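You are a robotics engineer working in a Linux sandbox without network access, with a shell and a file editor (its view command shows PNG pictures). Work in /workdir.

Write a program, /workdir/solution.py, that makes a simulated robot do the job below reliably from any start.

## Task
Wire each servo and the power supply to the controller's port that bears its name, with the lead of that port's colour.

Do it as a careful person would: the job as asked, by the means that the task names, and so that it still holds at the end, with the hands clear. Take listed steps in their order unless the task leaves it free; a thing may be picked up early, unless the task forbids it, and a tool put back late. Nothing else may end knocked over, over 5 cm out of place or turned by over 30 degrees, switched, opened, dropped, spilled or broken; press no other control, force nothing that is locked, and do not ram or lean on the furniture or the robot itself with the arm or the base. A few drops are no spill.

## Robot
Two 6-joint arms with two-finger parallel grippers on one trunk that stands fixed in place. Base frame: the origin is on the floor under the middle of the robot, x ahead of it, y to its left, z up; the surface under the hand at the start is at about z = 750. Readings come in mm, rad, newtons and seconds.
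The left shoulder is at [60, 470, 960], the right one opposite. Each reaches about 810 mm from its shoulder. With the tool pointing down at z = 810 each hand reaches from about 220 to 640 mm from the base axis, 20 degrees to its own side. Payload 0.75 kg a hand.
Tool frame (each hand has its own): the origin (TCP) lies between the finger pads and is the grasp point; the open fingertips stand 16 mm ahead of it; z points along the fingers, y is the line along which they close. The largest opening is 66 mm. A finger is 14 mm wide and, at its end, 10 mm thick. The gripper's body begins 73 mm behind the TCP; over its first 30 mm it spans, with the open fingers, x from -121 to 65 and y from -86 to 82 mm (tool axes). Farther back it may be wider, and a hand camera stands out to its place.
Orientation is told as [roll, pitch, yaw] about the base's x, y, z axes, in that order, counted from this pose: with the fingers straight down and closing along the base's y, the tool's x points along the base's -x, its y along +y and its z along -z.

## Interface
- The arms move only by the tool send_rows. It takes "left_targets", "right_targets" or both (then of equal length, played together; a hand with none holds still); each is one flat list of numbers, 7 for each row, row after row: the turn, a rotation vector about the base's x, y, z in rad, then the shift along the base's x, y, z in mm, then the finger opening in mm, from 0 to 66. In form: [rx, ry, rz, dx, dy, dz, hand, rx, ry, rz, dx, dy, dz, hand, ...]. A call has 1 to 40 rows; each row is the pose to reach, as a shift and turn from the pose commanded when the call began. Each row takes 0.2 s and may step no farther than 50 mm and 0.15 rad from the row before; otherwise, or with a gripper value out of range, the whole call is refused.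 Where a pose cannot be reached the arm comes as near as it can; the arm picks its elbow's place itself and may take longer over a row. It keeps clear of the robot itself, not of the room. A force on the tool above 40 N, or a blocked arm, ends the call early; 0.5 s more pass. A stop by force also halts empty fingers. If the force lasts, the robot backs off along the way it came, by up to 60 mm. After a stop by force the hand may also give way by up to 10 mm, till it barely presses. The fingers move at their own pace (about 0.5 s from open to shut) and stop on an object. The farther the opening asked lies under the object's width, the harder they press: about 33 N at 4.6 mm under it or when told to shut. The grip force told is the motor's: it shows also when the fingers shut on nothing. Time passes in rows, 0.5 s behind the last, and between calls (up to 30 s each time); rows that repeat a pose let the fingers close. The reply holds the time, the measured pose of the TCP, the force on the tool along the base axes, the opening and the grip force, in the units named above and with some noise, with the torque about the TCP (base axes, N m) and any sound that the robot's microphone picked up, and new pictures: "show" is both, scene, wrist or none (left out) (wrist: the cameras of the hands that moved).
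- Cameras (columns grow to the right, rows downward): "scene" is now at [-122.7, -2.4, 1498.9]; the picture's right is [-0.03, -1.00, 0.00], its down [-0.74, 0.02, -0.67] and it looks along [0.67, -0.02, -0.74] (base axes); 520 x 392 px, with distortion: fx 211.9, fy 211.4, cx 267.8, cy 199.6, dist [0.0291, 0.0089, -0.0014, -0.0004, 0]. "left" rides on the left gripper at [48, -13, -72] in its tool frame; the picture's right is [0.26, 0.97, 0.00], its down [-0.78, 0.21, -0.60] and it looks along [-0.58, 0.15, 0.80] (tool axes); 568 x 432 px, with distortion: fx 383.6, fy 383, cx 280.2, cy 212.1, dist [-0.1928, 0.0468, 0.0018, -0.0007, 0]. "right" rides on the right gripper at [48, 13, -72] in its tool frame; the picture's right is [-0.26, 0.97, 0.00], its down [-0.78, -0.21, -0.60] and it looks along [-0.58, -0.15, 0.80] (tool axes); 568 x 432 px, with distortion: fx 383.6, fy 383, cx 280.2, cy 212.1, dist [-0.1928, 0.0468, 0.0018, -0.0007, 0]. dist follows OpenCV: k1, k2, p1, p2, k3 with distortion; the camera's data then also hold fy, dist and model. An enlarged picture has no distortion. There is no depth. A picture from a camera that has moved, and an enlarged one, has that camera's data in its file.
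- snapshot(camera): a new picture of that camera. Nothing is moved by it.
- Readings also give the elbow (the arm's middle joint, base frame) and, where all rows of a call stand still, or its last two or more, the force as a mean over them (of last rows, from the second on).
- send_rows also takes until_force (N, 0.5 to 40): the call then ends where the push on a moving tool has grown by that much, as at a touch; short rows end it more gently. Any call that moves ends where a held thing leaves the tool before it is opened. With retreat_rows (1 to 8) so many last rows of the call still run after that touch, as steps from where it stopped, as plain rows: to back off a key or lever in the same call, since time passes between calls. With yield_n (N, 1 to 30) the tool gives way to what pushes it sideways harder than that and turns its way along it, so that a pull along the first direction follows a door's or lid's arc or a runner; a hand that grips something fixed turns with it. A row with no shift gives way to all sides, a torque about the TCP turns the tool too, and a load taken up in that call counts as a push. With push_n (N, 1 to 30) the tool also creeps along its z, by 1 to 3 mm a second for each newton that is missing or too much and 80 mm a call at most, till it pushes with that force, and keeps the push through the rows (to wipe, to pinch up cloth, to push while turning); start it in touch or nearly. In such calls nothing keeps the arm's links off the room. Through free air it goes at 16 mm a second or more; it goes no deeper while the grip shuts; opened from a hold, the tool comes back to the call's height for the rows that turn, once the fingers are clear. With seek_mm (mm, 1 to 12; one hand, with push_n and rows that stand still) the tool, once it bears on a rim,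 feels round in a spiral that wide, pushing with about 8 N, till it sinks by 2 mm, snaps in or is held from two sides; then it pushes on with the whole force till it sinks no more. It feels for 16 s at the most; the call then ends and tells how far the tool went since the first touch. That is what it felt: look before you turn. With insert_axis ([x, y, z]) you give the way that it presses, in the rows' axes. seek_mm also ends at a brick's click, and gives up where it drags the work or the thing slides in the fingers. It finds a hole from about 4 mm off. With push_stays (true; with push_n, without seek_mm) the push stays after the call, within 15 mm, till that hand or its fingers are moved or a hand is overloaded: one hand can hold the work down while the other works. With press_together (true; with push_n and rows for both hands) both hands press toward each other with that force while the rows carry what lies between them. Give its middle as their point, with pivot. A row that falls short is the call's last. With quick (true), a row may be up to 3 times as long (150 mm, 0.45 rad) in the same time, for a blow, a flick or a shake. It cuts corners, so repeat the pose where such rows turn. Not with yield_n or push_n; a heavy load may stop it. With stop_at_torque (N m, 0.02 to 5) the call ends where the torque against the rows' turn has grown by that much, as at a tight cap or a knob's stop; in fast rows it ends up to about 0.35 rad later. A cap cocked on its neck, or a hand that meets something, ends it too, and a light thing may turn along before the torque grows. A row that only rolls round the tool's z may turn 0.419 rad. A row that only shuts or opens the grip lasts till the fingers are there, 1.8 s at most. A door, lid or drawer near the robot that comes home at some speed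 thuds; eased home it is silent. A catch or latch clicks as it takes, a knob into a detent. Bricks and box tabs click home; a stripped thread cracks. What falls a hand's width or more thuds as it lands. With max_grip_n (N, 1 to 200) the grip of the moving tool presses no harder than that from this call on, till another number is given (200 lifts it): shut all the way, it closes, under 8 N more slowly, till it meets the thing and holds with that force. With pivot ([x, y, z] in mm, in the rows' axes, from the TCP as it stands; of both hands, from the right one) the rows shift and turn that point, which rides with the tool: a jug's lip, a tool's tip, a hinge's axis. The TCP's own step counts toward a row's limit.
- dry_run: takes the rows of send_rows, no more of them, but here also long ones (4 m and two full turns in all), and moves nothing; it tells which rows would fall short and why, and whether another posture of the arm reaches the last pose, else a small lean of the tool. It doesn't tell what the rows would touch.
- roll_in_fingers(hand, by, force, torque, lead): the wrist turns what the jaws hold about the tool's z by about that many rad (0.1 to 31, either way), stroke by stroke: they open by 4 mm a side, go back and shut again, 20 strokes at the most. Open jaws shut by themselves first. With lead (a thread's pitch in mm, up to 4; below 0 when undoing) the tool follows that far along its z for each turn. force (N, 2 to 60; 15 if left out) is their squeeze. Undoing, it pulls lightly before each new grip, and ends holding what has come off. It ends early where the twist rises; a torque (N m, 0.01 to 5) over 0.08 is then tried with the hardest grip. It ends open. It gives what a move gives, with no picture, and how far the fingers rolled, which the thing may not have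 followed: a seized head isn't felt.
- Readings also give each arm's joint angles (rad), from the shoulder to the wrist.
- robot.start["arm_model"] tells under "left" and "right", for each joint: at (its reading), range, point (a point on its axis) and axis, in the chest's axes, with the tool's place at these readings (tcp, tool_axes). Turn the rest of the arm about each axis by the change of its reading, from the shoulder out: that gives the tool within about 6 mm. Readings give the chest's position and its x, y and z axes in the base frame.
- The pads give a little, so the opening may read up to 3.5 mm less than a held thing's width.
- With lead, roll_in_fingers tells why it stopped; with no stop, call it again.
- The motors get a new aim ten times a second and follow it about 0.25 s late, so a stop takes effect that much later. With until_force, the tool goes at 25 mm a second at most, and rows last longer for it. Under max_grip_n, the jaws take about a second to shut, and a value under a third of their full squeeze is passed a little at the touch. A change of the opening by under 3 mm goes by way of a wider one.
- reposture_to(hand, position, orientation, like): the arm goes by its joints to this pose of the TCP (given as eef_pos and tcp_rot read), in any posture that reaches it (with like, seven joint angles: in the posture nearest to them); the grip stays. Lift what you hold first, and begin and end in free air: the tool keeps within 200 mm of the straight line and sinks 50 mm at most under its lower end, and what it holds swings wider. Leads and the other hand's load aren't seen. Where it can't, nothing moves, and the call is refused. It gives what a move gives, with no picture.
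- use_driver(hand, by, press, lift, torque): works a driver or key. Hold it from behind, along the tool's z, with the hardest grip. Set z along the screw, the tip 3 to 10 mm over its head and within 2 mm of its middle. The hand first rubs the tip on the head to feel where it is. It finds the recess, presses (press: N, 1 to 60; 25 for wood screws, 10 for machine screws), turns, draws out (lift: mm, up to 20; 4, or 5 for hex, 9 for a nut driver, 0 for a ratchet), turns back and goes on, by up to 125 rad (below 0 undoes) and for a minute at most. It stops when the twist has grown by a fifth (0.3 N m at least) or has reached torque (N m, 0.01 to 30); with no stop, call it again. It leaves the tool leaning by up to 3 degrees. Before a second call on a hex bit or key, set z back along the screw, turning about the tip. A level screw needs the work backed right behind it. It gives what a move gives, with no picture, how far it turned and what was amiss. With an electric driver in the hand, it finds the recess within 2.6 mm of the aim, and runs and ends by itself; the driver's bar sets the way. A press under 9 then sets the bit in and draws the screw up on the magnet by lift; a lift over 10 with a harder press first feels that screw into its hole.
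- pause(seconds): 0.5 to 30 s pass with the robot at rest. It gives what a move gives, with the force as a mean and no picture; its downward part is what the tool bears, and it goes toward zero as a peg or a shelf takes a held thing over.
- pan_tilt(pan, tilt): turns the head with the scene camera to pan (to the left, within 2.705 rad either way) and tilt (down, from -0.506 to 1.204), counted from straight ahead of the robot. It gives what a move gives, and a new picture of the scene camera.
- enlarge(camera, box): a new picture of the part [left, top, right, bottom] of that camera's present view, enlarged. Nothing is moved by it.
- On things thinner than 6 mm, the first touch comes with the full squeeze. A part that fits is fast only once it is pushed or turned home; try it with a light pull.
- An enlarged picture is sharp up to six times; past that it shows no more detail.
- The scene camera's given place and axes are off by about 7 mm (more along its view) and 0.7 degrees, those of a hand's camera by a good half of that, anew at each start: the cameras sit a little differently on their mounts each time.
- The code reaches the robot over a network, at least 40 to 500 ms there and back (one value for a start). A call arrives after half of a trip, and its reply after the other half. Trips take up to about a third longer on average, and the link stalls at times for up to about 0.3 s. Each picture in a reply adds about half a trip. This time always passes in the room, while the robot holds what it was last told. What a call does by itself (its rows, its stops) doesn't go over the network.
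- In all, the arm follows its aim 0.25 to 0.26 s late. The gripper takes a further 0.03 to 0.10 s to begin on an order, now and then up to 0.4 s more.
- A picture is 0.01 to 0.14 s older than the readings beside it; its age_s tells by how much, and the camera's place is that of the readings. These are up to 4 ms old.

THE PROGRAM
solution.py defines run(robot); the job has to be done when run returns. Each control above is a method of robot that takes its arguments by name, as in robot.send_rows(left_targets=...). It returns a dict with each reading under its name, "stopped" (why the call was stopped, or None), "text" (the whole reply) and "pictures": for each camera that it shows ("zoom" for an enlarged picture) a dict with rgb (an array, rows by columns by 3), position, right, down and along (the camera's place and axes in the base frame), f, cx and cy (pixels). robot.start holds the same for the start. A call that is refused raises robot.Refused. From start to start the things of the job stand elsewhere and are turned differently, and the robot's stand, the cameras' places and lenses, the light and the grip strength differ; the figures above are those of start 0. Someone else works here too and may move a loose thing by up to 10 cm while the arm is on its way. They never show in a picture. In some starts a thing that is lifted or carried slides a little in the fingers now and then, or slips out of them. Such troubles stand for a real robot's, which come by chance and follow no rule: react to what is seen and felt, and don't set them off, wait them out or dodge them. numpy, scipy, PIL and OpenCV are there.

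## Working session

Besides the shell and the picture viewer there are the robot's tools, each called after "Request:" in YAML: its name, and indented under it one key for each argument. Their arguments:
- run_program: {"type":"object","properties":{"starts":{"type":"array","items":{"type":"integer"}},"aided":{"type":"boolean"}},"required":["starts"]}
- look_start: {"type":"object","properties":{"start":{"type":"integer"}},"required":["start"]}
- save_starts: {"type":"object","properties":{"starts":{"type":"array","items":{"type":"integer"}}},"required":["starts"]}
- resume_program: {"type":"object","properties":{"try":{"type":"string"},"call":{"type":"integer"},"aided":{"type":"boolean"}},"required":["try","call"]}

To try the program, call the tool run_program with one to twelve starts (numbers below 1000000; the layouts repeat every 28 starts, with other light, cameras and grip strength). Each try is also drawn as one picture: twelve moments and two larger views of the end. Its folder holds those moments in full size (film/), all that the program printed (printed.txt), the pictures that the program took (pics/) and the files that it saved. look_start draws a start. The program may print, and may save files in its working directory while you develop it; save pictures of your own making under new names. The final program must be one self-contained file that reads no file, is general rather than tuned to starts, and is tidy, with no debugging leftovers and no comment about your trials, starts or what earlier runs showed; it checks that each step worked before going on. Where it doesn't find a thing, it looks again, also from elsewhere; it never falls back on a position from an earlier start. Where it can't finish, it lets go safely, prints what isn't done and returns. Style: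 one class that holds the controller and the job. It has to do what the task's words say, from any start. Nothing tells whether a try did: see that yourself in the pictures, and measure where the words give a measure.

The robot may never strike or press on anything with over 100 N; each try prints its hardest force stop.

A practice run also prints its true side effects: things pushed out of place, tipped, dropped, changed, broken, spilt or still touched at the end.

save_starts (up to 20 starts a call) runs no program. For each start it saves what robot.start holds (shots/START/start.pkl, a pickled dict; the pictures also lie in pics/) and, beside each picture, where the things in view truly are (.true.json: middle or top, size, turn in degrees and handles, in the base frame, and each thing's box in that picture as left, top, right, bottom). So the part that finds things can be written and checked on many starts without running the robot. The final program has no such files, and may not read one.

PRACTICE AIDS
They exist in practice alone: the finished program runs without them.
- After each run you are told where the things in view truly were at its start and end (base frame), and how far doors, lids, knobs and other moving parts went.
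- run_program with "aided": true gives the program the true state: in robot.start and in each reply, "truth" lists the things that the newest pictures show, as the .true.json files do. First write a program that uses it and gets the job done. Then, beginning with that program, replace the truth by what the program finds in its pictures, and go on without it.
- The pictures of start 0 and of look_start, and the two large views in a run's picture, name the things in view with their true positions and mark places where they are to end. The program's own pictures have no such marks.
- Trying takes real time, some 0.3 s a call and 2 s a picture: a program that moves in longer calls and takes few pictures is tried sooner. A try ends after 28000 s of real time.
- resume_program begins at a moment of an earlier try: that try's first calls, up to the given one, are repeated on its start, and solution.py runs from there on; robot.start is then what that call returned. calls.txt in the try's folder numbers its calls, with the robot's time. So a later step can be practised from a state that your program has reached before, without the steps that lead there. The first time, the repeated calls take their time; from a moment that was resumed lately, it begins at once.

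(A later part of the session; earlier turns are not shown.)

```bash
cd /workdir && cat dev/p3_arm.py
```

```text
from p2_scene import *  # dev


# The arms. Their readings are off the true pose by an error that depends on the posture; it is
# learnt, as a Gaussian process, from pictures of the rail.

def arm_lines(shoulder, tool):
    """A point on each joint's axis and the axis itself, for a tool pose reached with the elbow up."""
    wrist = tool[:3, 3] - WRIST_LENGTH * tool[:3, 2]
    span = wrist - shoulder
    across, fold = unit(np.cross(Z, span)), min(1.0, np.linalg.norm(span) / ARM_LENGTH)
    forearm = fold * unit(span) + np.sqrt(1 - fold ** 2) * np.cross(across, unit(span))
    return (np.array([shoulder, shoulder, wrist - ARM_LENGTH / 2 * forearm, wrist, wrist, wrist]),
            np.array([Z, across, across, forearm, unit(np.cross(forearm, tool[:3, 2])), tool[:3, 2]]))


def strain(shoulder, tool):
    """0 for a tool pose that an arm reaches with ease, over 1 for one that it should not try."""
    points, (_, across, _, forearm, hinge, fingers) = arm_lines(shoulder, tool)
    bend = np.arccos(forearm @ fingers)
    swing = np.arctan2(-tool[0, 1], tool[1, 1]) - np.arctan2(-across[0], across[1])
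    roll = np.arctan2(-hinge @ tool[:3, 0], hinge @ tool[:3, 1])
    roll = swing + (roll - swing + np.pi) % (2 * np.pi) - np.pi
    return max(0.0, (np.linalg.norm(points[3] - shoulder) - 545) / 42, (0.65 - bend) / 0.3, (bend - 1.85) / 0.2,
               (abs(roll) - 2.6) / 0.3)


def posture_of(shoulder, tool):
    """A posture's place among others, and the tool's twists from likely joint offsets, sag and misplacements."""
    tcp, (points, axes) = tool[:3, 3], arm_lines(shoulder, tool)
    joints = np.r_[axes.T, np.cross(axes, tcp - points).T] * np.radians(1.5)
    levers = np.cross(axes, tcp - 100 * tool[:3, 2] - points)[:, 2] / [400, 400, 300, 100, 100, 100]
    rail = np.block([[np.eye(3), np.zeros((3, 3))], [np.cross(np.eye(3), tcp).T, np.eye(3)]])
    camera = np.kron(np.eye(2), tool[:3, :3])
    return Record(place=np.r_[tcp / 250, tool[:3, :3].ravel()],
                  causes=np.c_[joints, joints * levers, rail * spread((0.3, 0.3, 0.5), (8, 10, 2)), camera * spread(0.4, 3)])


def kinship(first, second):
    """The covariance of the errors in two lists of postures."""
    apart = np.array([a.place for a in first])[:, None] - np.array([b.place for b in second])
    return (np.vstack([a.causes for a in first]) @ np.vstack([b.causes for b in second]).T
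            + np.kron(np.exp(-(apart ** 2).sum(-1)), np.diag(spread(0.3, 1.0) ** 2)))


def expected_error(posture, lessons):
    """The error in a posture and its standard deviation; lessons are postures with a measured error."""
    own = kinship([posture], [posture])
    if not lessons:
        return np.zeros(6), np.sqrt(np.diag(own))
    link = kinship(lessons, [posture])
    gain = np.linalg.solve(kinship(lessons, lessons) + block_diag(*(lesson.noise for lesson in lessons)), link).T
    return gain @ np.concatenate([lesson.error for lesson in lessons]), np.sqrt(np.diag(own - gain @ link))


# Grips.

def gripping(pitch, lean=0.0, skew=0.0, along=2.0):
    """The tool's pose in a plug's frame. Angles are in degrees; with pitch the fingers point toward the nose."""
    rotation = Rotation.from_euler("ZXY", (skew, lean, -pitch), degrees=True).as_matrix() @ TOOL_DOWN
    return pose(rotation, turn(np.radians(skew) * Z) @ (along, 0, -3.2) - TIP_Z * rotation[:, 2])


@cache
def grips(pitches):
    """Ways to take a plug. A skewed grip turns the plug as it shuts; a high one stays above other cables."""
    result = []
    placings = [(0, along) for along in (1, -3, -7, 6)] + [(skew, 0) for skew in (15, -15, 30, -30, 45, -45)]
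    for pitch, lean, (skew, along), high in product(pitches, (0, 8, -8), placings, (False, True)):
        angle = np.radians(abs(skew))
        result.append(Record(pose=gripping(pitch, lean, skew, along), settled=gripping(pitch, 0, 0, along),
                             floor=CABLE_THICKNESS + 0.5 if high else 0.8,
                             opening=(2 * BODY[1] + 14 * np.sin(angle)) / np.cos(angle) + 9,
                             par=(pitch, lean, skew, along, high),  # dev
                             cost=abs(pitch - 18) / 40 + abs(lean) / 10 + (skew / 35) ** 2 + abs(skew) / 100
                             + abs(along - 1) / 15 + 0.8 * high))
    return result


@cache
def pinches():
    """Ways to take a piece of cable."""
    return [Record(pose=shifted(gripping(pitch, 0, skew, 0), -3 * Z), floor=-1.0, opening=18 + abs(skew) / 4,
                   par=(pitch, 0, skew, "pinch"),  # dev
                   cost=abs(pitch) / 40 + (skew / 50) ** 2)
            for pitch, skew in product((0, 15, -15, 30), (0, 25, -25, 50, -50))]


def tool_for(place, grip):
    """The tool's pose for a grip on a thing, raised if need be to keep the hand above the grip's floor."""
    tool = place @ grip.pose
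    return shifted(tool, max(0.0, grip.floor - carry(tool, hand_points(round(grip.opening)))[:, 2].min()) * Z)


def on_its_side(plug):
    return abs(plug[2, 1]) > abs(plug[2, 2])


def upright(plug, tilt=1.0):
    """A plug's pose, rolled so that z is its most upward axis, with a share of its tilt if that is marked."""
    level = pose(turn(heading(plug) * Z), plug[:3, 3])
    twist = twist_between(level, rolled(plug, -np.pi / 2 * round(roll_of(plug) / (np.pi / 2))))
    return nudged(level, tilt * twist) if np.linalg.norm(twist[:3]) > np.radians(7) else level


def squared(plug):
    """A plug's pose in the tool's frame once the fingers have shut on two of its sides."""
    nose = unit(plug[:3, 0] * (1, 0, 1))
    flat = pose(np.c_[nose, Y, np.cross(nose, Y)], plug[:3, 3] * (1, 0, 1))
    return rolled(flat, np.pi / 2 * round(roll_in_fingers(plug) / (np.pi / 2)))


def roll_in_fingers(plug):
    """The roll of a plug, given in the tool's frame, while the fingers shut along a level line."""
    return np.arctan2(-plug[1, 2], plug[1, 1])


def fitting_roll(plug, socket):
    """The roll nearest to that of a held plug with which it goes into a socket."""
    return roll_in_fingers(plug) if socket.round else np.pi * round(roll_in_fingers(plug) / np.pi)


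def drawn_back(tool, distance):
    return shifted(tool, -distance * tool[:3, 2])


def obstacles(sockets):
    """The low and high corners of the rail's plate, what stands on it, and the plugs in the sockets."""
    ends = [socket.y for socket in sockets]
    boxes = [((PLATE_X, min(ends) - 65, 0), (RAIL_DEPTH, max(ends) + 65, PLATE_Z))]
    for socket in sockets:
        half = 52 if socket.pale else 29
        boxes.append(((0, socket.y - half, 0), (RAIL_DEPTH, socket.y + half, TOP_Z)))
        if not (socket.port or socket.pale):
            boxes.append(((HORN_X, socket.y - 16, 0), (RAIL_DEPTH, socket.y + 16, HORN_Z)))
        if socket.taken:
            boxes.append(((-60, socket.y - BODY[1], SOCKET_Z - 8), (0, socket.y + BODY[1], SOCKET_Z + BODY[2])))
    return np.array(boxes).transpose(1, 0, 2)


def clearance(tool, opening, boxes):
    """How far the hand stays from the boxes."""
    points = carry(tool, hand_points(round(opening)))
    points = points[(points[:, 2] < HORN_Z + 10) & (points[:, 0] > -70), None]
    boxes = boxes[:, (boxes[0, :, 1] < tool[1, 3] + 130) & (boxes[1, :, 1] > tool[1, 3] - 130)]
    return np.sqrt(((points - np.clip(points, *boxes)) ** 2).sum(-1).min(initial=100.0))


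def crowding(tool, grip, points):
    """How much of the leads is where the fingers come down and shut; raised cable counts for more."""
    x, y, z = carry(inverse(tool), points).T
    behind, slack = np.maximum(TIP_Z - z, 0), 1.5 + points[:, 2] / 6
    met = ((np.abs(x) < TIP_HALF_WIDTH + 0.3 * behind + slack) & (np.abs(y) < grip.opening / 2 + 0.47 * behind + slack)
           & (points[:, 2] + CABLE_THICKNESS / 2 > grip.floor))
    return (points[met, 2] + 8).sum() / 80


def exposure(spots, points):
    """How badly a plug would lie at each spot: near cables, near the rail or near the table's edges."""
    near = np.exp(-((spots[:, None, :2] - points[:, :2]) ** 2).sum(-1) / 26 ** 2) @ (points[:, 2] + 6) / 300
    return (near + np.maximum(0, spots[:, 0] + 75) / 12 + np.maximum(0, -130 - spots[:, 0]) / 35
            + np.maximum(0, np.abs(spots[:, 1]) - 290) / 15)


def pulls(plug, piece, points):
    """Ways along the table to draw a plug by a piece of its cable, and the cost of each."""
    bearings = heading(piece) + np.radians(np.arange(90, 271, 15))
    ways = np.concatenate([np.c_[np.cos(bearings), np.sin(bearings), 0 * bearings] * length for length in (35, 55, 80, 110)])
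    tail, lengths = (plug[:3, 3] - piece[:3, 3]) * (1, 1, 0), np.linalg.norm(ways, axis=1)
    spots = piece[:3, 3] + ways + unit(tail - ways) * np.linalg.norm(tail)
    raised = points[points[:, 2] > piece[2, 3] + 7, :2] - piece[:2, 3]
    nearest = np.clip(ways[:, :2] @ raised.T / lengths[:, None] ** 2, 0, 1)[..., None] * ways[:, None, :2]
    in_the_way = (np.linalg.norm(nearest - raised, axis=-1) < 20).sum(1) / 6
    return ways, exposure(spots, points) + in_the_way + lengths / 150 + np.maximum(0, 30 - np.linalg.norm(spots - plug[:3, 3], axis=1)) / 8


# The order of the plugs. A wired lead arches over the table and buries the plugs that lie under it.

def cable_path(first, second):
    """Points on a cable between two plugs, as seen from above, and how much of its length is slack."""
    ends = [carry(plug, (-BODY[0] - SLEEVE, 0, 0))[:2] for plug in (first, second)]
    time = np.linspace(0, 1, 40)[:, None]
    for reach in range(20, 340, 10):
        controls = ends[0], ends[0] - reach * first[:2, 0], ends[1] - reach * second[:2, 0], ends[1]
        path = sum(weight * time ** k * (1 - time) ** (3 - k) * controls[k] for k, weight in enumerate((1, 3, 3, 1)))
        if np.linalg.norm(np.diff(path, axis=0), axis=1).sum() > CABLE_LENGTH:
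            break
    return np.vstack([path, first[:2, 3], second[:2, 3]]), CABLE_LENGTH - np.linalg.norm(ends[0] - ends[1])


def towed(plug, socket):
    """Where a plug comes to lie when the other end of its lead is put into a socket."""
    way = plug[:3, 3] - (-125, socket.y, BODY[2])
    excess = np.linalg.norm(way) - (CABLE_LENGTH - 50)
    return plug if excess < 0 else pose(turn(np.arctan2(way[1], way[0]) * Z), plug[:3, 3] - excess * unit(way))


def outlook(plugs, sockets, leads):
    """For each loose plug the least trouble to be expected with the whole job if it is connected first."""
    pairs = {colour: [k for k, plug in enumerate(plugs) if plug.colour == colour] for colour in HUES}

    @cache
    def lead(colour, wired):
        """The poses of a lead's plugs, its path and its slack once some of them are wired."""
        poses = {k: socket_pose(plugs[k].socket) if k in wired else plugs[k].pose for k in pairs[colour]}
        if len(wired) == 1 < len(poses):
            mate, = set(poses) - wired
            poses[mate] = towed(poses[mate], plugs[min(wired)].socket)
        ends = [*poses.values()] + [socket_pose(socket) for socket in sockets if socket.colour == colour and socket.taken]
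        return poses, *(cable_path(*ends) if wired and len(ends) == 2 else (leads[colour][:, :2], 0))

    def cost(k, wired):
        plug, total = plugs[k], 0.0
        own = wired & set(pairs[plug.colour])
        place = lead(plug.colour, own)[0][k][:2, 3]
        taken = [socket for socket in sockets if socket.taken] + [plugs[i].socket for i in wired]
        cramped = np.clip(place[0] / 20 + 3, 0, 3)
        for colour in set(HUES) - {plug.colour}:
            gap = np.linalg.norm(lead(colour, wired & set(pairs[colour]))[1] - place, axis=1).min(initial=1000)
            raised = any(socket.colour == colour for socket in taken)
            total += 3 * np.exp(-(gap / (42 + 10 * cramped)) ** 2) if raised else np.exp(-(gap / 14) ** 2)
        total += 0.4 * sum((socket.y - place[1]) * (socket.y - plug.socket.y) < 0 for socket in taken)
        poses, _, slack = lead(plug.colour, own | {k})
        for mate in set(poses) - own - {k}:
            total += max(0, slack - 90) / 150 * (1 + 2 * np.clip(poses[mate][0, 3] / 50 + 1.8, 0, 1))
        return total + 0.2 * len(wired) * cramped

    @cache
    def rest(wired):
        return min((cost(k, wired) + rest(wired | {k}) for k in range(len(plugs)) if k not in wired), default=0.0)

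    return [cost(k, frozenset()) + rest(frozenset({k})) for k in range(len(plugs))]
```

```bash
cd /workdir && sed -n 1,340p dev/p4_job.py
```

```text
from p3_arm import *  # dev
from devlog import log, show, show_cloud, Recorder, notes, K, angles  # dev


class Trouble(Exception):
    """A step did not work."""


class Wiring:
    """Controls the robot and does the job."""

    def __init__(self, robot):
        self.robot, self.reply = robot, robot.start
        self.scene, self.rail, self.head = make_view(robot.start["pictures"]["scene"]), np.eye(4), np.eye(4)
        self.sockets, self.loose, self.tried, self.shadows, self.leads, self.arms = [], [], [], {}, {}, {}
        for hand, side in HANDS.items():
            camera = inverse(self.reading(hand)) @ make_view(robot.start["pictures"][hand]).pose
            shoulder = np.add(robot.start["arm_model"][hand]["point"][1], robot.start["chest position"])
            self.arms[hand] = Record(shoulder=shoulder, mount=pose(camera[:3, :3], CAMERA_MOUNT * (1, side, 1)),
                                     lessons=[], opening=66.0, held=None)

    # Where the hands are.

    def reading(self, hand):
        rotation = Rotation.from_euler("xyz", self.reply[hand + "_tcp_rot"]).as_matrix() @ TOOL_DOWN
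        return inverse(self.rail) @ pose(rotation, self.reply[hand + "_eef_pos"])

    def width(self, hand):
        return self.reply[hand + "_grip_width"]

    def force(self, hand):
        return self.reply[hand + "_wrist_force"] @ self.rail[:3, :3]

    def shoulder(self, hand):
        return carry(inverse(self.rail), self.arms[hand].shoulder)

    def error(self, hand, reading):
        return expected_error(posture_of(self.shoulder(hand), reading), self.arms[hand].lessons)

    def tool(self, hand):
        """The tool's true pose, as far as it is known."""
        return nudged(self.reading(hand), self.error(hand, self.reading(hand))[0])

    def way_to(self, hand, target):
        """The twist of the readings that brings the tool to a true pose."""
        reading = target
        for _ in range(2):
            reading = nudged(target, -self.error(hand, reading)[0])
        return twist_between(self.reading(hand), reading)

    def strain(self, hand, *tools):
        lessons = self.arms[hand].lessons
        error = lessons[0].error if lessons else np.zeros(6)
        return max(strain(self.shoulder(hand), nudged(tool, -error)) for tool in tools)

    # Moving.

    def rows(self, hand, twists):
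        rows = np.array(twists) @ np.kron(np.eye(2), self.rail[:3, :3].T)
        return {hand + "_targets": np.c_[rows, np.full(len(rows), self.arms[hand].opening)].ravel().tolist()}

    def can_pass(self, hand, tools):
        """Whether the robot's own check lets a hand pass through these poses."""
        text = self.robot.dry_run(**self.rows(hand, [self.way_to(hand, tool) for tool in tools]))["text"]
        if "fall short" in text: log("   dry:", text[:200])  # dev
        return "fall short: row" not in text

    def send(self, hand, twists, **options):
        arm = self.arms[hand]
        self.reply = self.robot.send_rows(**self.rows(hand, twists), **options)
        if notes(self.reply): log("   NOTE:", notes(self.reply)[:220], self.reply[hand + "_wrist_force"])  # dev
        if arm.held and self.width(hand) < 9:
            arm.held = None
            raise Trouble("a plug slipped out of the fingers")

    def shift(self, hand, twist):
        distance = np.linalg.norm(twist[3:])
        count = int(max(np.linalg.norm(twist[:3]) / 0.082, distance / 27, 2 * distance ** (1 / 3))) + 1
        self.send(hand, easing(count) * twist)

    def go(self, hand, target, within=8.0):
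        """Go straight to a pose, then make up for what the soft joints fall short, without pressing on anything."""
        self.shift(hand, self.way_to(hand, target))
        made_up = np.zeros(6)
        for attempt in range(6):
            miss, force = self.way_to(hand, target), self.force(hand)
            if force[2] > TOUCH_FORCE and -6 < miss[5] < 0:
                miss[5] = max(0, force[2] - TOUCH_FORCE - 3) / 2
            made_up += miss
            if (np.abs(miss / spread(within + 1, within)).max() < 1 or np.abs(made_up / spread(12, 8 + 4 * within)).max() > 1
                    or force @ miss[3:] < -2 * TOUCH_FORCE * np.linalg.norm(miss[3:])):
                break
            self.shift(hand, miss)
        miss = self.way_to(hand, target)
        log("   go", hand, target[:3, 3], "n", attempt, "miss", miss * K, "F", self.reply[hand + "_wrist_force"])  # dev
        if np.abs(miss / spread(within + 4, within + 5)).max() > 1:
            raise Trouble("the hand did not get where it was sent")

    def run_up(self, hand, target, way, within):
        """Reach a pose by the same run-up again and again, so that the joints' friction is the same each time."""
        back = np.r_[0, 0, 0, -way]
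        for gain in (1, 1, 0.7, 0.5, 0.5, 0.5, 0.5, 0.5):
            miss = gain * self.way_to(hand, target)
            self.send(hand, np.r_[easing(4) * (miss + back), miss + (1 - easing(10)) * back])
            miss = self.way_to(hand, target)
            miss[3:] -= 0.5 * (miss[3:] @ unit(way)) * unit(way)
            if (np.abs(miss / spread(within + 0.5, within)).max() < 1 or np.abs(miss / spread(12, 20)).max() > 1
                    or self.force(hand) @ unit(way) < -2 * TOUCH_FORCE):
                break
        log("   run_up", hand, target[:3, 3], "gain", gain, "miss", self.way_to(hand, target) * K, "F", self.reply[hand + "_wrist_force"])  # dev
        if np.abs(miss / spread(within + 3, within + 3)).max() > 1:
            raise Trouble("the hand did not get where it was sent")

    def grip(self, hand, opening):
        self.arms[hand].opening = opening
        self.send(hand, np.zeros((3, 6)))

    def rise(self, hand):
        if self.tool(hand)[2, 3] < SAFE_Z - 15:
            self.shift(hand, np.r_[0, 0, 0, -10, 0, SAFE_Z - self.tool(hand)[2, 3]])

    def park(self, hand):
        """Take a hand out of the head's sight."""
        self.rise(hand)
        rest = inverse(self.rail) @ pose(TOOL_DOWN, (300, 460 * HANDS[hand], TABLE_Z + 260))
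        self.shift(hand, twist_between(self.reading(hand), rest))

    # Looking with the head.

    def zoom(self, low, high):
        """An enlarged view from the head of a box in the rail's frame."""
        to_rail = inverse(self.rail) @ self.head
        pixels = project(seen_from(self.scene, to_rail @ self.scene.pose), box_corners(low, high))
        size = np.array(self.scene.rgb.shape[1::-1])
        half = size * min(0.5, (np.ptp(pixels, axis=0) / size).max() / 2)
        middle = np.clip((pixels.min(0) + pixels.max(0)) / 2, half, size - half)
        box = np.r_[middle - half, middle + half].round().astype(int).tolist()
        view = make_view(self.robot.enlarge(camera="scene", box=box)["pictures"]["zoom"])
        return seen_from(view, to_rail @ view.pose)

    def find_rail(self):
        """Find the rail, the ports, and the device that bears each port's name."""
        for side in (0, 1, -1):
            self.reply = self.robot.pan_tilt(pan=0.35 * side, tilt=0.92)
            self.scene, self.rail = make_view(self.reply["pictures"]["scene"]), np.eye(4)
            rail, ports = find_controller([self.zoom((350, 200 * side - 300, TABLE_Z), (650, 200 * side + 300, TABLE_Z + TOP_Z))])
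            if rail is None:
                continue
            self.rail = rail
            views = [self.zoom((-20, y - 150, 0), (40, y + 150, TOP_Z)) for y in (0, -260, 260)]
            found = fit(views[:1], rail_outline(ports), np.eye(4), spread((0.7, 0.7, 3), 8), 3.5)
            devices = find_devices([seen_from(view, inverse(found.pose) @ view.pose) for view in views], ports)
            log("rail", rail[:3, 3], found.pose[:3, 3], found.count, found.share, [(d.colour, round(float(d.y), 1), d.pale) for d in devices])  # dev
            if found.share > 0.6 and devices:
                seen = rail @ fit(views, rail_outline(ports + devices), found.pose, spread(0.5, 3), 1.5).pose
                self.rail = pose(turn(heading(seen) * Z), (*seen[:2, 3], TABLE_Z))
                self.head, self.sockets = self.rail @ inverse(seen), ports + devices
                return
        raise Trouble("the controller and the named devices were not found")

    def survey(self):
        """See which sockets are taken, where the loose plugs are and how the leads lie."""
        views = [self.zoom((-250, y - 170, 0), (15, y + 170, 55)) for y in (-250, 20, 290)]
        for socket in self.sockets:
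            socket.short = shortfall(best_view(views, socket_pose(socket)[:3, 3]), socket)
            socket.taken = socket.short is not None
        self.list_loose(views)
        if len(self.loose) < sum(not socket.taken for socket in self.sockets):
            views += [self.zoom((-330, y - 190, 0), (70, y + 190, 0)) for y in (-400, 0, 440)]
            self.list_loose(views)
        self.eye, self.shadows = views[0].pose[:3, 3], find_leads(views)
        self.raise_leads()
        self.list_hidden()
        show("survey", Record(rgb=mosaic(views, grid(TABLE_XS[:40:-1], TABLE_YS[-60:80:-1], origin=3 * Z))))  # dev

    def list_loose(self, views):
        self.loose = []
        for colour in HUES:
            plugs = []
            for plug in find_plugs(views, colour, TABLE_XS, TABLE_YS):
                if len(plugs) < len(self.sockets_of(colour, taken=False)) and self.is_loose(plug, plugs):
                    found = track_plug(plug.view, colour, plug.pose, spread((3, 3, 6), (3, 3, 1)), (0, 90))
                    plug.pose, plug.seen = found.pose if found.share > 0.6 else plug.pose, True
                    plugs.append(plug)
                    log("  plug", colour, plug.pose[:3, 3], angles(plug.pose), round(plug.score, 2), round(found.share, 2))  # dev
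            self.loose += plugs

    def is_loose(self, plug, mates):
        """Whether a patch of colour is a loose plug, and not a port's label, a plug in a socket or its own mate."""
        eye, place = plug.view.pose[:3, 3], plug.pose[:3, 3]
        x, y, _ = eye + (place - eye) * (SOCKET_Z - eye[2]) / (place[2] - eye[2])
        seated = [np.hypot(x - SEATED_X, y - socket.y) for socket in self.sockets_of(plug.colour, taken=True)]
        others = seated + [np.linalg.norm(mate.pose[:3, 3] - place) for mate in mates]
        return (plug.score > 2.0 and all(22 < distance < CABLE_LENGTH + 90 for distance in others)
                and not (place[0] > 25 and abs(y) < 2.2 * PORT_PITCH))

    def list_hidden(self):
        """Take a plug that is not seen to be where its cable goes out of sight."""
        for colour in HUES:
            ends = [plug.pose for plug in self.loose if plug.colour == colour]
            ends += [socket_pose(socket) for socket in self.sockets_of(colour, taken=True)]
            if len(ends) == 1 and (pieces := cable_pieces(ends[0], self.leads[colour], int(CABLE_LENGTH / 10))):
                place = pieces[-1] @ pose(turn(np.pi * Z), (-BODY[0] - SLEEVE, 0, 0))
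                self.loose.append(Record(colour=colour, pose=place, seen=False))
                log("  plug hidden", colour, place[:3, 3], angles(place), len(pieces))  # dev

    def raise_leads(self, second=None):
        self.leads = {colour: raise_lead(self.eye, flat, colour, self.sockets, second) for colour, flat in self.shadows.items()}

    def sockets_of(self, colour, taken):
        return sorted((socket for socket in self.sockets if socket.colour == colour and socket.taken == taken),
                      key=lambda socket: socket.y)

    # Looking with the hands.

    def look(self, hand):
        self.reply = self.robot.pause(seconds=0.5)
        view = make_view(self.robot.snapshot(camera=hand)["pictures"][hand])
        view.tool, view.opening = self.tool(hand), self.width(hand)
        view.pose = view.tool @ self.arms[hand].mount
        view.fingers = [carry(view.tool, solid) for solid in finger_solids(view.opening + 1, 0.8)]
        return view

    def learn(self, hand, view, sockets, solids=()):
        """Measure the hand's true pose against the labels and sockets in a view."""
        reading, tcp = self.reading(hand), view.tool[:3, 3]
        sigma = np.maximum(1.3 * self.error(hand, reading)[1], spread(0.5, 1.5))
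        outline_of = rail_outline(sockets, [*view.fingers, *solids], tcp)
        found = track(view, outline_of, pose(None, tcp), sigma, 2.5)
        true = inverse(found.pose @ pose(None, -tcp)) @ view.tool
        good = found.count > 15 and found.share > 0.6 and np.abs(twist_between(view.tool, true) / sigma).max() < 4
        log("  learn", hand, found.count, round(found.share, 2), twist_between(view.tool, true) * K, "sd", sigma * K, good)  # dev
        show("learn", view, carry(found.pose, outline_of(view, found.pose)[:, :3]))  # dev
        if good:
            noise = 4 * np.linalg.inv(found.information + np.diag(spread(20, 50) ** -2.0)) + np.diag(spread(0.1, 0.25) ** 2)
            self.arms[hand].lessons.append(Record(**vars(posture_of(self.shoulder(hand), reading)),
                                                  error=twist_between(reading, true), noise=noise))
        return good

    def calibrate(self, hand):
        """Find where the hand's camera sits from the fingers' outline, and the arm's error from the rail."""
        arm, side = self.arms[hand], HANDS[hand]
        stands = [pose(TOOL_DOWN, (-105, side * y, SAFE_Z - 20)) for y in np.arange(100, 440, 20)]
        for stand in [stand for stand in stands if self.strain(hand, stand) < 0.3][::3]:
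            self.go(hand, stand)
            views = []
            for opening in (36, 66):
                self.grip(hand, opening)
                views.append(seen_from(self.look(hand), arm.mount))
            guess = search(views[0], finger_outline(views[0].opening), np.eye(4), spread(0.3, 4), 2.0)
            found = fit(views, lambda view, _: finger_outline(view.opening), np.eye(4), spread(0.3, 4), 1.5, guess)
            log("fingers", hand, (inverse(found.pose) @ arm.mount)[:3, 3], found.count, found.share)  # dev
            show("fingers", views[0], carry(found.pose, finger_outline(views[0].opening)[:, :3]))  # dev
            if found.share > 0.6:
                arm.mount = inverse(found.pose) @ arm.mount
                if self.sight(hand, side * 40, 0):
                    for y, yaw in ((130, -60), (240, 0), (200, 60)):
                        self.sight(hand, side * y, side * yaw)
                    return
        raise Trouble(f"the {hand} hand's camera could not be calibrated")

    def sight(self, hand, y, yaw):
        """Look at the rail from about this place and yaw, to learn the arm's error there."""
        stands = [(pose(turn(np.radians(yaw) * Z), (-70 - abs(yaw) / 3, y + offset, SAFE_Z - 28)) @ gripping(pitch), offset, pitch)
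                  for offset, pitch in product(range(-160, 161, 20), (24, 17, 10))]
        stand = min(stands, key=lambda s: 5 * max(0.5, self.strain(hand, s[0])) + abs(s[1]) / 100 - s[2] / 15)[0]
        self.go(hand, stand)
        return self.learn(hand, self.look(hand), self.sockets)

    def see_plug(self, view, plug):
        """Correct a plug's pose from a hand's view; false if no such plug is near its place."""
        xs, ys = (np.arange(middle - 45, middle + 45) for middle in plug.pose[:2, 3])
        best = Record(share=0.62)
        for guess in [plug.pose] + [other.pose for other in find_plugs([view], plug.colour, xs, ys)[:1]]:
            found = track_plug(view, plug.colour, guess, spread(7, (4, 4, 4)), (0, 90, 30, -30, 60, -60), view.fingers)
            log("  see", plug.colour, found.pose[:3, 3], angles(found.pose), found.count, round(found.share, 2))  # dev
            show("see", view, carry(found.pose, body_outline(plug.colour, view.fingers)(view, found.pose)[:, :3]))  # dev
            if found.share > best.share:
                best, plug.pose, plug.seen = found, found.pose, True
            if best.share > 0.8:
                break
        return best.share > 0.62

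    def see_held(self, hand):
        """Measure how the plug sits in the fingers."""
        held, view = self.arms[hand].held, self.look(hand)
        for sigma, rolls, share in ((spread(2.5, 1.5), (0,), 0.8), (spread(8, 4), (0, 90, 30, -30, 60, -60), 0.7)):
            found = track_plug(view, held.colour, view.tool @ held.pose, sigma, rolls, view.fingers)
            rel = inverse(view.tool) @ found.pose  # dev
            log("  held", rel[:3, 3], angles(TOOL_DOWN @ rel[:3, :3]), found.count, round(found.share, 2), "at", found.pose[:3, 3], "w", view.opening)  # dev
            show("held", view, carry(found.pose, body_outline(held.colour, view.fingers)(view, found.pose)[:, :3]))  # dev
            if found.share > share:
                held.pose = inverse(view.tool) @ found.pose
                break
        return view

    # Handling a plug.

    def hover(self, step):
        """Bring the hand to where it can come straight down for a step."""
        hand, hover = step.hand, drawn_back(tool_for(step.place, step.grip), HOVER)
        if np.abs(twist_between(self.tool(hand), hover) / spread(12, 14)).max() > 1:
            self.rise(hand)
            self.arms[hand].opening = step.grip.opening
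            self.go(hand, shifted(hover, (SAFE_Z - hover[2, 3]) * Z), 20)
        self.arms[hand].opening = step.grip.opening
        self.go(hand, hover, 4)

    def pick(self, step):
        """Come down on a plug, looking at it on the way, and shut the fingers on it."""
        hand, plug, tool = step.hand, step.plug, tool_for(step.place, step.grip)
        self.run_up(hand, drawn_back(tool, 15), 22 * tool[:3, 2], 1.5)
        before = plug.pose
        if self.see_plug(self.look(hand), plug):
            correction = twist_between(upright(before, 0), upright(plug.pose, 0))
            if np.abs(correction / spread(15, 8)).max() > 1:
                raise Trouble(f"the {plug.colour} plug has moved")
            tool = tool_for(nudged(step.place, correction), step.grip)
        self.go(hand, tool, 1.0)
        seat = inverse(self.tool(hand)) @ plug.pose
        self.grip(hand, 0)
        log("  closed", self.width(hand), "before", seat[:3, 3], angles(TOOL_DOWN @ seat[:3, :3]))  # dev
        if not 9.5 < self.width(hand) < 17.5:
            raise Trouble(f"the fingers did not shut squarely on the {plug.colour} plug")
        self.arms[hand].held = Record(colour=plug.colour, pose=squared(seat), socket=plug.socket)

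    def lift(self, hand):
        """Lift the held plug backward, out from under any cable and away from the rail."""
        self.go(hand, drawn_back(self.tool(hand), 30))
        self.see_held(hand)

    def carry_over(self, hand, tool):
        """Turn the held plug where it is, then take it above all cables to over a pose of the tool."""
        held = self.arms[hand].held.pose
        start, end = (self.tool(hand) @ held)[:3, 3], tool @ held
        start = (min(start[0], -75), start[1], CARRY_Z)
        for place in (pose((self.tool(hand) @ held)[:3, :3], start), pose(end[:3, :3], (2 * np.array(start) + end[:3, 3]) / 3), end):
            target = shifted(place, (CARRY_Z - place[2, 3]) * Z) @ inverse(held)
            if place is end or self.strain(hand, target) < 1:
                self.go(hand, target, 6 if place is end else 15)
```

```bash
cd /workdir && sed -n 341,660p dev/p4_job.py; cat dev/devlog.py; cat tools/build.py; cat tools/sum.py
```

```text
    def holding_at(self, hand, socket, short):
        """The tool's pose that puts the held plug so far short of being home."""
        held = self.arms[hand].held.pose
        home = rolled(socket_pose(socket), fitting_roll(held, socket)) @ inverse(held)
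        others = [Record(**{**vars(other), "taken": other.taken and other is not socket}) for other in self.sockets]
        if abs(home[2, 1]) > 0.35 or clearance(home, 16, obstacles(others)) < 0.5 or self.strain(hand, home) > 1.25:
            raise Trouble(f"the {socket.colour} plug sits badly in the fingers")
        return shifted(home, -short * X)

    def check_aim(self, hand, socket):
        """Measure both the plug in the fingers and the hand before the socket; false if the socket is not seen."""
        view = self.see_held(hand)
        plug = carry(view.tool @ self.arms[hand].held.pose, box_corners(-BODY - 1, BODY + (NOSE + 1, 1, 1)))
        return self.learn(hand, view, [other for other in self.sockets if abs(other.y - socket.y) < 3.5 * PORT_PITCH], [plug])

    def insert(self, hand, socket):
        self.carry_over(hand, self.holding_at(hand, socket, 52))
        sighted = self.check_aim(hand, socket)
        for seek in (4, 4, 6):
            self.go(hand, self.holding_at(hand, socket, 34), 3)
            for short, within in ((22, 2.5), (15, 1.5)):
                self.run_up(hand, self.holding_at(hand, socket, short), 20 * X, within)
                sighted |= self.check_aim(hand, socket)
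            if sighted:
                self.run_up(hand, shifted(self.holding_at(hand, socket, 11), (0, 0.4 * HANDS[hand], 0.2)), 22 * X, 0.7)
                if self.push_home(hand, 2, seek_mm=seek):
                    return
                self.shift(hand, np.r_[0, 0, 0, -26, 0, 0])
                self.see_held(hand)
        raise Trouble(f"the {socket.colour} plug did not go in")

    def push_home(self, hand, rows, **options):
        """Push the held plug in; it is home if it snapped or has gone all the way, and stays under a light pull."""
        held = self.arms[hand].held
        self.send(hand, np.zeros((rows, 6)), push_n=15 if options else 10, insert_axis=self.rail[:3, 0].tolist(), **options)
        snapped = "snap" in self.reply["text"]
        log("  pushed", (self.tool(hand) @ held.pose)[:3, 3], self.force(hand))  # dev
        if not snapped:
            self.send(hand, np.zeros((5, 6)), yield_n=2)
            log("  relaxed", (self.tool(hand) @ held.pose)[:3, 3], self.force(hand))  # dev
        self.shift(hand, np.r_[0, 0, 0, -3, 0, 0])
        self.see_held(hand)
        short = SEATED_X - (self.tool(hand) @ held.pose)[0, 3]
        log("  pulled; short", short, self.reply[hand + "_wrist_force"])  # dev
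        return short < (3.0 if snapped else 1.5)

    def let_go(self, hand):
        """Open the fingers and draw them back, wider if they rub on what they held."""
        self.arms[hand].held = None
        start = self.tool(hand)
        for opening in (30, 38):
            self.grip(hand, max(opening, self.arms[hand].opening))
            self.shift(hand, self.way_to(hand, drawn_back(start, 22)))
            if np.linalg.norm(self.force(hand)) < 2 * TOUCH_FORCE:
                break
            self.shift(hand, self.way_to(hand, drawn_back(start, 4)))
        self.shift(hand, self.way_to(hand, drawn_back(start, 50)))

    def lay_down(self, hand):
        """Lay the held plug flat on an open part of the table; one that is on its side is turned over."""
        held = self.arms[hand].held
        rest = self.resting_place(hand, self.tool(hand) @ held.pose)
        if not rest:
            raise Trouble(f"there is no place to lay the {held.colour} plug")
        tool = tool_for(rest.place, rest.grip)
        log("  lay down at", rest.place[:3, 3], angles(rest.place), "tool", tool[:3, 3], rest.cost)  # dev
        self.carry_over(hand, tool)
        self.go(hand, shifted(tool, 15 * Z), 4)
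        self.go(hand, tool, 2.5)
        self.let_go(hand)

    # The steps of the job.

    def connect(self, step):
        self.pick(step)
        self.lift(step.hand)
        self.insert(step.hand, step.plug.socket)
        self.let_go(step.hand)

    def reseat(self, step):
        """Push home again a plug that has been drawn partly out."""
        self.pick(step)
        self.push_home(step.hand, 10)
        self.let_go(step.hand)

    def move_plug(self, step):
        self.pick(step)
        self.lift(step.hand)
        self.lay_down(step.hand)

    def drag_cable(self, step):
        """Draw a plug that cannot be gripped into the open by its cable."""
        hand, tool = step.hand, tool_for(step.place, step.grip)
        self.run_up(hand, drawn_back(tool, 14), 22 * tool[:3, 2], 1.5)
        self.go(hand, tool, 1.5)
        self.grip(hand, 0)
        log("  pinched", self.width(hand))  # dev
        show("pinch", self.look(hand))  # dev
        if not 0.8 < self.width(hand) < 4.5:
            raise Trouble(f"the fingers did not shut on the {step.plug.colour} cable alone")
        self.go(hand, drawn_back(tool, 10), 5)
        self.go(hand, shifted(tool, step.way + 9 * Z), 6)
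        self.go(hand, shifted(tool, step.way + 3 * Z), 3)
        self.let_go(hand)

    # Planning.

    def in_the_way(self, plug, own_cable=True):
        """The points of the leads, less a plug itself and, if so asked, the low part of its own cable."""
        own = self.leads[plug.colour]
        own = own[(np.linalg.norm(own[:, :2] - plug.pose[:2, 3], axis=1) > (36 if own_cable else 190))
                  | (own[:, 2] > plug.pose[2, 3] + 22)]
        return np.vstack([own] + [self.leads[colour] for colour in HUES if colour != plug.colour])

    def cheapest(self, steps, points, sockets):
        """The step that costs least once reach, room, crowding and earlier failures are counted."""
        steps, checked, boxes = sorted(steps, key=lambda step: -step.cost), [], obstacles(sockets)
        while steps or checked:
            checked.sort(key=lambda step: -step.cost)
            if checked and (not steps or checked[-1].cost <= steps[-1].cost):
                step = checked.pop()
                tool = tool_for(step.place, step.grip)
                if self.can_pass(step.hand, [drawn_back(tool, 110), shifted(tool, (-3, 0, -3))]):
                    return step
                checked = [other for other in checked if other.hand != step.hand
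                           or np.abs(twist_between(tool, tool_for(other.place, other.grip)) / spread(4, 6)).max() > 1]
                continue
            step = steps.pop()
            tool = tool_for(step.place, step.grip)
            effort = self.strain(step.hand, tool, drawn_back(tool, HOVER))
            room = clearance(tool, step.grip.opening, boxes) if effort < 1 else 0
            if room > 3 and (overhang := self.overhang(tool, step.grip.opening)) < 15:
                step.cost += effort + max(0, 8 - room) / 6 + max(0, overhang + 10) / 8 + crowding(tool, step.grip, points)
                step.cost += sum(1.0 + 2.0 * (old.grip is step.grip) for old in self.tried
                                 if old.action == step.action and np.linalg.norm(old.place[:3, 3] - step.place[:3, 3]) < 15)
                checked.append(step)
        return None

    def overhang(self, tool, opening):
        """How far the low parts of the hand reach toward the robot's own base."""
        points = carry(self.rail @ tool, hand_points(round(opening)))
        return BASE_FRONT - points[points[:, 2] < BASE_TOP, 0].min(initial=1000)

    def insertions(self, socket, sockets):
        """The hands and grips with which a plug can be put into a socket, each with its cost."""
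        boxes, costs = obstacles(sockets), {}
        for hand, grip in product(HANDS, grips(PLUG_PITCHES)):
            key = hand, grip.settled.tobytes()
            if key not in costs:
                home = socket_pose(socket) @ grip.settled
                effort, room = self.strain(hand, home), clearance(home, 28, boxes)
                costs[key] = effort + max(0, 6 - room) / 6 if effort < 1 and room > 3 else None
            if costs[key] is not None:
                yield hand, grip, costs[key] + grip.cost

    def resting_place(self, hand, plug):
        """Where and how to lay a held plug down so that it can be connected from there."""
        held = self.arms[hand].held
        points = self.in_the_way(Record(colour=held.colour, pose=self.tried[-1].plug.pose), own_cable=False)
        spots = grid(np.arange(-180.0, -65, 15), plug[1, 3] + np.arange(-140, 141, 20)).reshape(-1, 3)
        costs = exposure(spots, points) + np.linalg.norm(spots - plug[:3, 3], axis=1) / 200 + np.abs(spots[:, 1] - held.socket.y) / 400
        for socket in self.sockets_of(held.colour, taken=True):
            costs += np.maximum(0, np.linalg.norm(spots - (-60, socket.y, 0), axis=1) - 0.8 * CABLE_LENGTH) / 10
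        grip, roll = Record(pose=inverse(held.pose), floor=1.5, opening=30), roll_in_fingers(held.pose)
        leans = [0.0] if held.socket.round else [flat - roll for flat in (-np.pi, 0, np.pi) if abs(flat - roll) < 1.9]
        turns = sum(old.plug.colour == held.colour for old in self.tried)
        steps = []
        for lean, swing in product(leans, np.radians(np.arange(-90, 91, 30))):
            yaw = (heading(plug) + swing + np.pi) % (2 * np.pi) - np.pi
            lie = rolled(pose(turn(yaw * Z), (BODY[1] + 0.5) * Z), roll + np.clip(lean, -MOST_LEAN, MOST_LEAN))
            extra = abs(swing) / 2 + max(0, abs(yaw) - 1) + 1.5 * (len(leans) > 1 and (lean > 0) == turns % 2)
            steps += [Record(action=None, hand=hand, grip=grip, place=shifted(lie, spot), cost=cost + extra)
                      for spot, cost in zip(spots, costs)]
        return self.cheapest(steps, points, self.sockets)

    def drag_for(self, plug, cost):
        """The best piece of a plug's cable to pinch, and the way to draw it."""
        points, steps = self.in_the_way(plug, own_cable=False), []
        for k, piece in enumerate(cable_pieces(plug.pose, self.leads[plug.colour], 16)):
            ways, costs = pulls(plug.pose, piece, points)
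            for socket in self.sockets_of(plug.colour, taken=True):
                costs += np.maximum(0, np.linalg.norm(piece[:3, 3] + ways - (-60, socket.y, 0), axis=1) + 10 * k - 0.8 * CABLE_LENGTH) / 10
            steps += [Record(action=self.drag_cable, hand=hand, grip=grip, place=piece, ways=ways, costs=costs,
                             cost=cost + grip.cost + abs(k - 1) / 8 + costs.min()) for hand, grip in product(HANDS, pinches())]
        step = self.cheapest(steps, points, self.sockets)
        end = step and self.cheapest([Record(action=None, hand=step.hand, grip=step.grip, place=shifted(step.place, way + 9 * Z),
                                             cost=cost, way=way) for way, cost in zip(step.ways, step.costs)], points, self.sockets)
        if end:
            step.way, step.cost = end.way, step.cost + (end.cost - step.costs.min()) / 2
            return step
        return None

    def step_for(self, plug):
        """Connect a plug if it can be gripped well; else move it, or else drag it by its cable."""
        sockets = [Record(**{**vars(other), "taken": other.taken and other is not plug.socket}) for other in self.sockets]
        tilt = np.linalg.norm(twist_between(upright(plug.pose, 0), upright(plug.pose))[:3])
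        places = [(upright(plug.pose, share), 5 * tilt * (1 - share)) for share in ((1, 0.5, 0) if tilt else (0,))]
        points, steps = self.in_the_way(plug), []
        if plug.seen and (plug.socket.round or not on_its_side(plug.pose)):
            action = self.reseat if plug.socket.taken else self.connect
            steps.append(self.cheapest([Record(action=action, hand=hand, grip=grip, place=place, cost=cost + extra)
                                        for hand, grip, cost in self.insertions(plug.socket, sockets) for place, extra in places],
                                       points, sockets))
        detour = 3 + sum(old.plug.colour == plug.colour and old.action != self.connect for old in self.tried)
        if not plug.socket.taken and all(not step or step.cost > detour for step in steps):
            if plug.seen:
                steps.append(self.cheapest([Record(action=self.move_plug, hand=hand, grip=grip, place=place, cost=detour + grip.cost + extra)
                                            for hand, grip, (place, extra) in product(HANDS, grips(MOVE_PITCHES), places)], points, sockets))
            if all(not step or step.cost > detour + 1 for step in steps):
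                steps.append(self.drag_for(plug, detour))
        best = min(filter(None, steps), key=lambda step: step.cost, default=None)
        if best:
            best.plug, best.failed = plug, False
            log("   option", best.action.__name__, plug.colour, plug.pose[:2, 3], best.hand, best.grip.par, best.cost)  # dev
        return best

    def next_step(self):
        for socket in self.sockets:
            tries = sum(old.action == self.reseat and old.plug.socket is socket for old in self.tried)
            if socket.taken and socket.short > (2.5 if self.loose else 1.0) and tries < 3:
                plug = Record(colour=socket.colour, pose=socket_pose(socket, socket.short), seen=True, socket=socket)
                if step := self.step_for(plug):
                    return step
        for plug in self.loose:
            free = self.sockets_of(plug.colour, taken=False)
            mates = [other for other in self.loose if other.colour == plug.colour and other is not plug]
            plug.socket = free[-1] if mates and mates[0].pose[1, 3] < plug.pose[1, 3] else free[0]
        best = None
        for later, plug in sorted(zip(outlook(self.loose, self.sockets, self.leads), self.loose), key=lambda pair: pair[0]):
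            later += sum(old.failed and old.plug.colour == plug.colour for old in self.tried) / 2
            if (not best or later < best.rank) and (step := self.step_for(plug)):
                step.rank = later + 0.15 * max(0, step.cost - 3)
                best = step if not best or step.rank < best.rank else best
        return best

    # The job.

    def take_step(self, step):
        """Look at the place of a step from close by, plan it again with what is seen there, and do it."""
        self.tried.append(step)
        self.hover(step)
        for _ in range(2):
            view = self.look(step.hand)
            self.raise_leads(view)
            show_cloud("cloud", view, self.leads)  # dev
            if not self.see_plug(view, step.plug) and step.action != self.drag_cable:
                raise Trouble(f"the {step.plug.colour} plug is not where it was")
            self.tried.pop()
            better = self.step_for(step.plug)
            self.tried.append(better or step)
            if not better:
                raise Trouble(f"the {step.plug.colour} plug cannot be reached")
            change = twist_between(*(tool_for(either.place, either.grip) for either in (step, better)))
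            if better.hand != step.hand:
                self.park(step.hand)
            settled, step = better.hand == step.hand and np.abs(change / spread(20, 20)).max() < 1, better
            self.hover(step)
            if settled:
                break
        log("DO", step.action.__name__, step.hand, step.plug.colour, step.place[:3, 3], "->", step.plug.socket.y, step.grip.par, step.cost, getattr(step, "way", ""))  # dev
        step.action(step)

    def recover(self, hand):
        """Put down what a hand holds, and get it clear."""
        try:
            if self.arms[hand].held and not self.arms[hand].held.socket.taken:
                tool = self.tool(hand)
                self.go(hand, shifted(tool, (min(0, -60 - tool[0, 3]), 0, 0)), 12)
                self.lay_down(hand)
                return
        except (Trouble, self.robot.Refused) as trouble:
            log("TROUBLE in recover", trouble)  # dev
            print(trouble)
        self.let_go(hand)

    def work(self):
        for hand in HANDS:
            self.park(hand)
        self.find_rail()
        for hand in HANDS:
            self.calibrate(hand)
            self.park(hand)
        self.survey()
        while len(self.tried) < MOST_STEPS and (step := self.next_step()):
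            log("STEP", step.action.__name__, step.hand, step.plug.colour, step.place[:3, 3], "->", step.plug.socket.y, step.grip.par, step.cost, getattr(step, "way", ""), "t", self.reply["clock"])  # dev
            try:
                self.take_step(step)
            except (Trouble, self.robot.Refused) as trouble:
                log("TROUBLE", trouble)  # dev
                print(f"{trouble}; looking again")
                self.tried[-1].failed = True
                self.recover(self.tried[-1].hand)
            self.park(self.tried[-1].hand)
            self.survey()

    def run(self):
        try:
            self.work()
        except (Trouble, self.robot.Refused) as trouble:
            print(trouble)
            for hand in HANDS:
                self.park(hand)
        undone = [f"the {socket.colour} lead at its {'port' if socket.port else 'device'}"
                  for socket in self.sockets if not socket.taken or socket.short > 2.5]
        print("Not done: " + (", ".join(undone) or "all of the wiring") if undone or not self.sockets else "All leads are plugged in.")
        print("steps", len(self.tried), "failed", sum(s.failed for s in self.tried), "short:", [s.short and round(float(s.short), 1) for s in self.sockets])  # dev


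def run(robot):
    robot = Recorder(robot)  # dev
    Wiring(robot).run()
import numpy as np, cv2, pickle, os, time
np.set_printoptions(precision=1,suppress=True,linewidth=200)
S=dict(n=0,calls=0,t0=time.time())
def log(*a):
    a=[round(float(x),2) if isinstance(x,(float,np.floating)) else x for x in a]
    print('[%d]'%S['calls'],*a,file=open('out.txt','a'))
def show(tag,view,pts=None):
    im=(255*(np.clip(view.rgb[...,::-1],0,255)/255)**.8).astype(np.uint8).copy()
    if pts is not None and len(pts):
        from p1_geometry import project
        for u in project(view,pts): cv2.circle(im,(int(u[0]*16),int(u[1]*16)),9,(255,0,255),-1,cv2.LINE_AA,4)
    name='%03d_%d_%s'%(S['calls'],S['n']%10,tag); S['n']+=1
    cv2.putText(im,name,(3,14),0,.5,(0,200,255),2)
    os.makedirs('dbg',exist_ok=True); cv2.imwrite('dbg/'+name+'.jpg',im)
class Recorder:
    """Logs every call, so that a run can be replayed offline."""
    def __init__(s,r):
        s._r=r; s.start=r.start; s.Refused=getattr(r,'Refused',Exception); s._f=open('calls.pkl','wb'); pickle.dump(('start',{},r.start),s._f)
    def __getattr__(s,k):
        def f(**kw):
            r=getattr(s._r,k)(**kw); S['calls']+=1
            pickle.dump((k,kw,r),s._f); s._f.flush(); return r
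        return f
def notes(r):
    import re
    return ' | '.join(l for l in r['text'].split('\n') if not re.match(r'(clock|left_|right_|chest|head|left joints|right joints|stops so far)',l)).replace('the commanded pose is now the measured one','')
K=np.array([57.3,57.3,57.3,1,1,1])
def angles(P):
    from scipy.spatial.transform import Rotation
    return np.degrees(Rotation.from_matrix(P[:3,:3]).as_euler('xyz'))

def show_cloud(tag,view,leads):
    from types import SimpleNamespace as R
    from p1_geometry import project
    rgb=view.rgb.copy()
    for P in leads.values():
        for u,z in zip(project(view,P),P[:,2]): cv2.circle(rgb,(int(u[0]),int(u[1])),1,(0,0,0) if z<6 else (255,255,255) if z<20 else (255,0,255),-1)
    show(tag,R(rgb=rgb))
"""build.py [final]: concatenates dev/p*.py into solution.py; 'final' strips the lines marked '# dev'."""
import glob,sys,re
final=len(sys.argv)>1
out=[]
for f in sorted(glob.glob('/workdir/dev/p[0-9]*.py')):
    for line in open(f).read().splitlines():
        if line.endswith('# dev') and (final or re.match(r'from (p\d|devlog)',line)): continue
        out.append(line)
s='\n'.join(out)+'\n'
s=re.sub(r'\n{4,}','\n\n\n',s)
if not final: s=s.replace('\nHANDS =',"\nimport sys; sys.path.insert(0,'/workdir/dev')\nfrom devlog import log, show, show_cloud, Recorder, notes, K, angles\nHANDS =",1)
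open('/workdir/solution.py','w').write(s); compile(s,'s','exec'); print(len(s.splitlines()),'lines')
"""sum.py run...: one line per step."""
import sys,glob,re
for run in sys.argv[1:]:
  for d in sorted(glob.glob(f'/workdir/runs/{run}*/')):
    try: L=open(d+'out.txt').read().splitlines()
    except OSError: continue
    print('==',d.split('/')[-2],' '.join(open(d+'printed.txt').read().strip().split('\n')[-2:])[-300:])
    cur=''
    for l in L:
        n=l[:l.find(']')+1]
        if 'STEP' in l:
            if cur: print(cur)
            m=re.match(r'(\[\d+\]) STEP (\w+) (\w+) (\w+) \[(.*?)\] -> (\S+) (\(.*?\)) (\S+) *(\[.*\])?',l)
            p=[round(float(x)) for x in m[5].split()]
            cur=f"{m[1]} {m[2][:4]} {m[3][0].upper()} {m[4][0]}{p[0]},{p[1]}>{float(m[6]):.0f} {m[7].replace(' ','').replace(',False','').replace('True','hi')} {float(m[8]):.1f}{m[9] or ''}"
        elif '] DO ' in l:
            m=re.match(r'(\[\d+\]) DO (\w+) (\w+) (\w+) \[(.*?)\] -> (\S+) (\(.*?\)) (\S+) *(\[.*\])?',l)
            new=f"{m[2][:4]} {m[3][0].upper()}"; par=m[7].replace(' ','').replace(',False','').replace('True','hi')
            if new not in cur or par not in cur: cur+=f" => {new} {par} {float(m[8]):.1f}{m[9] or ''}"
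        elif 'lay down' in l: cur+=' lay'+re.sub(r' +',' ',l[l.index('at [')+3:l.index(' tool')])
        elif 'plug hidden' in l: cur+=' HIDDEN '+l.split()[3]
        elif 'TROUBLE' in l: cur+=f" {n}!!{l.split('TROUBLE')[1]}"
        elif 'closed' in l and not 14<float(l.split()[2])<15.8: cur+=' w='+l.split()[2]
        elif 'pinched' in l: cur+=' w='+l.split()[2]
        elif 'NOTE' in l:
            if 'first touch' in l: cur+=' snap' if 'snap' in l else f' {n}NOSNAP'
            t=re.sub(r'the \w+ tool went since the first touch: \[.*?\]|heard: snap|stopped in row 2 \(\w+ hand\): it sank and bears again, or is held from two sides;|\[[^\]]*\]$|\|','',l.split('NOTE:')[1]).strip()
            if t: cur+=f' {n}<{t[:70]}>'
        elif ' learn ' in l and l.endswith('False'): cur+=f' {n}nolearn'
        elif 'fingers' in l and float(l.split()[-1])<.75: cur+=f' {n}fingers{l.split()[-1]}'
    print(cur)
```

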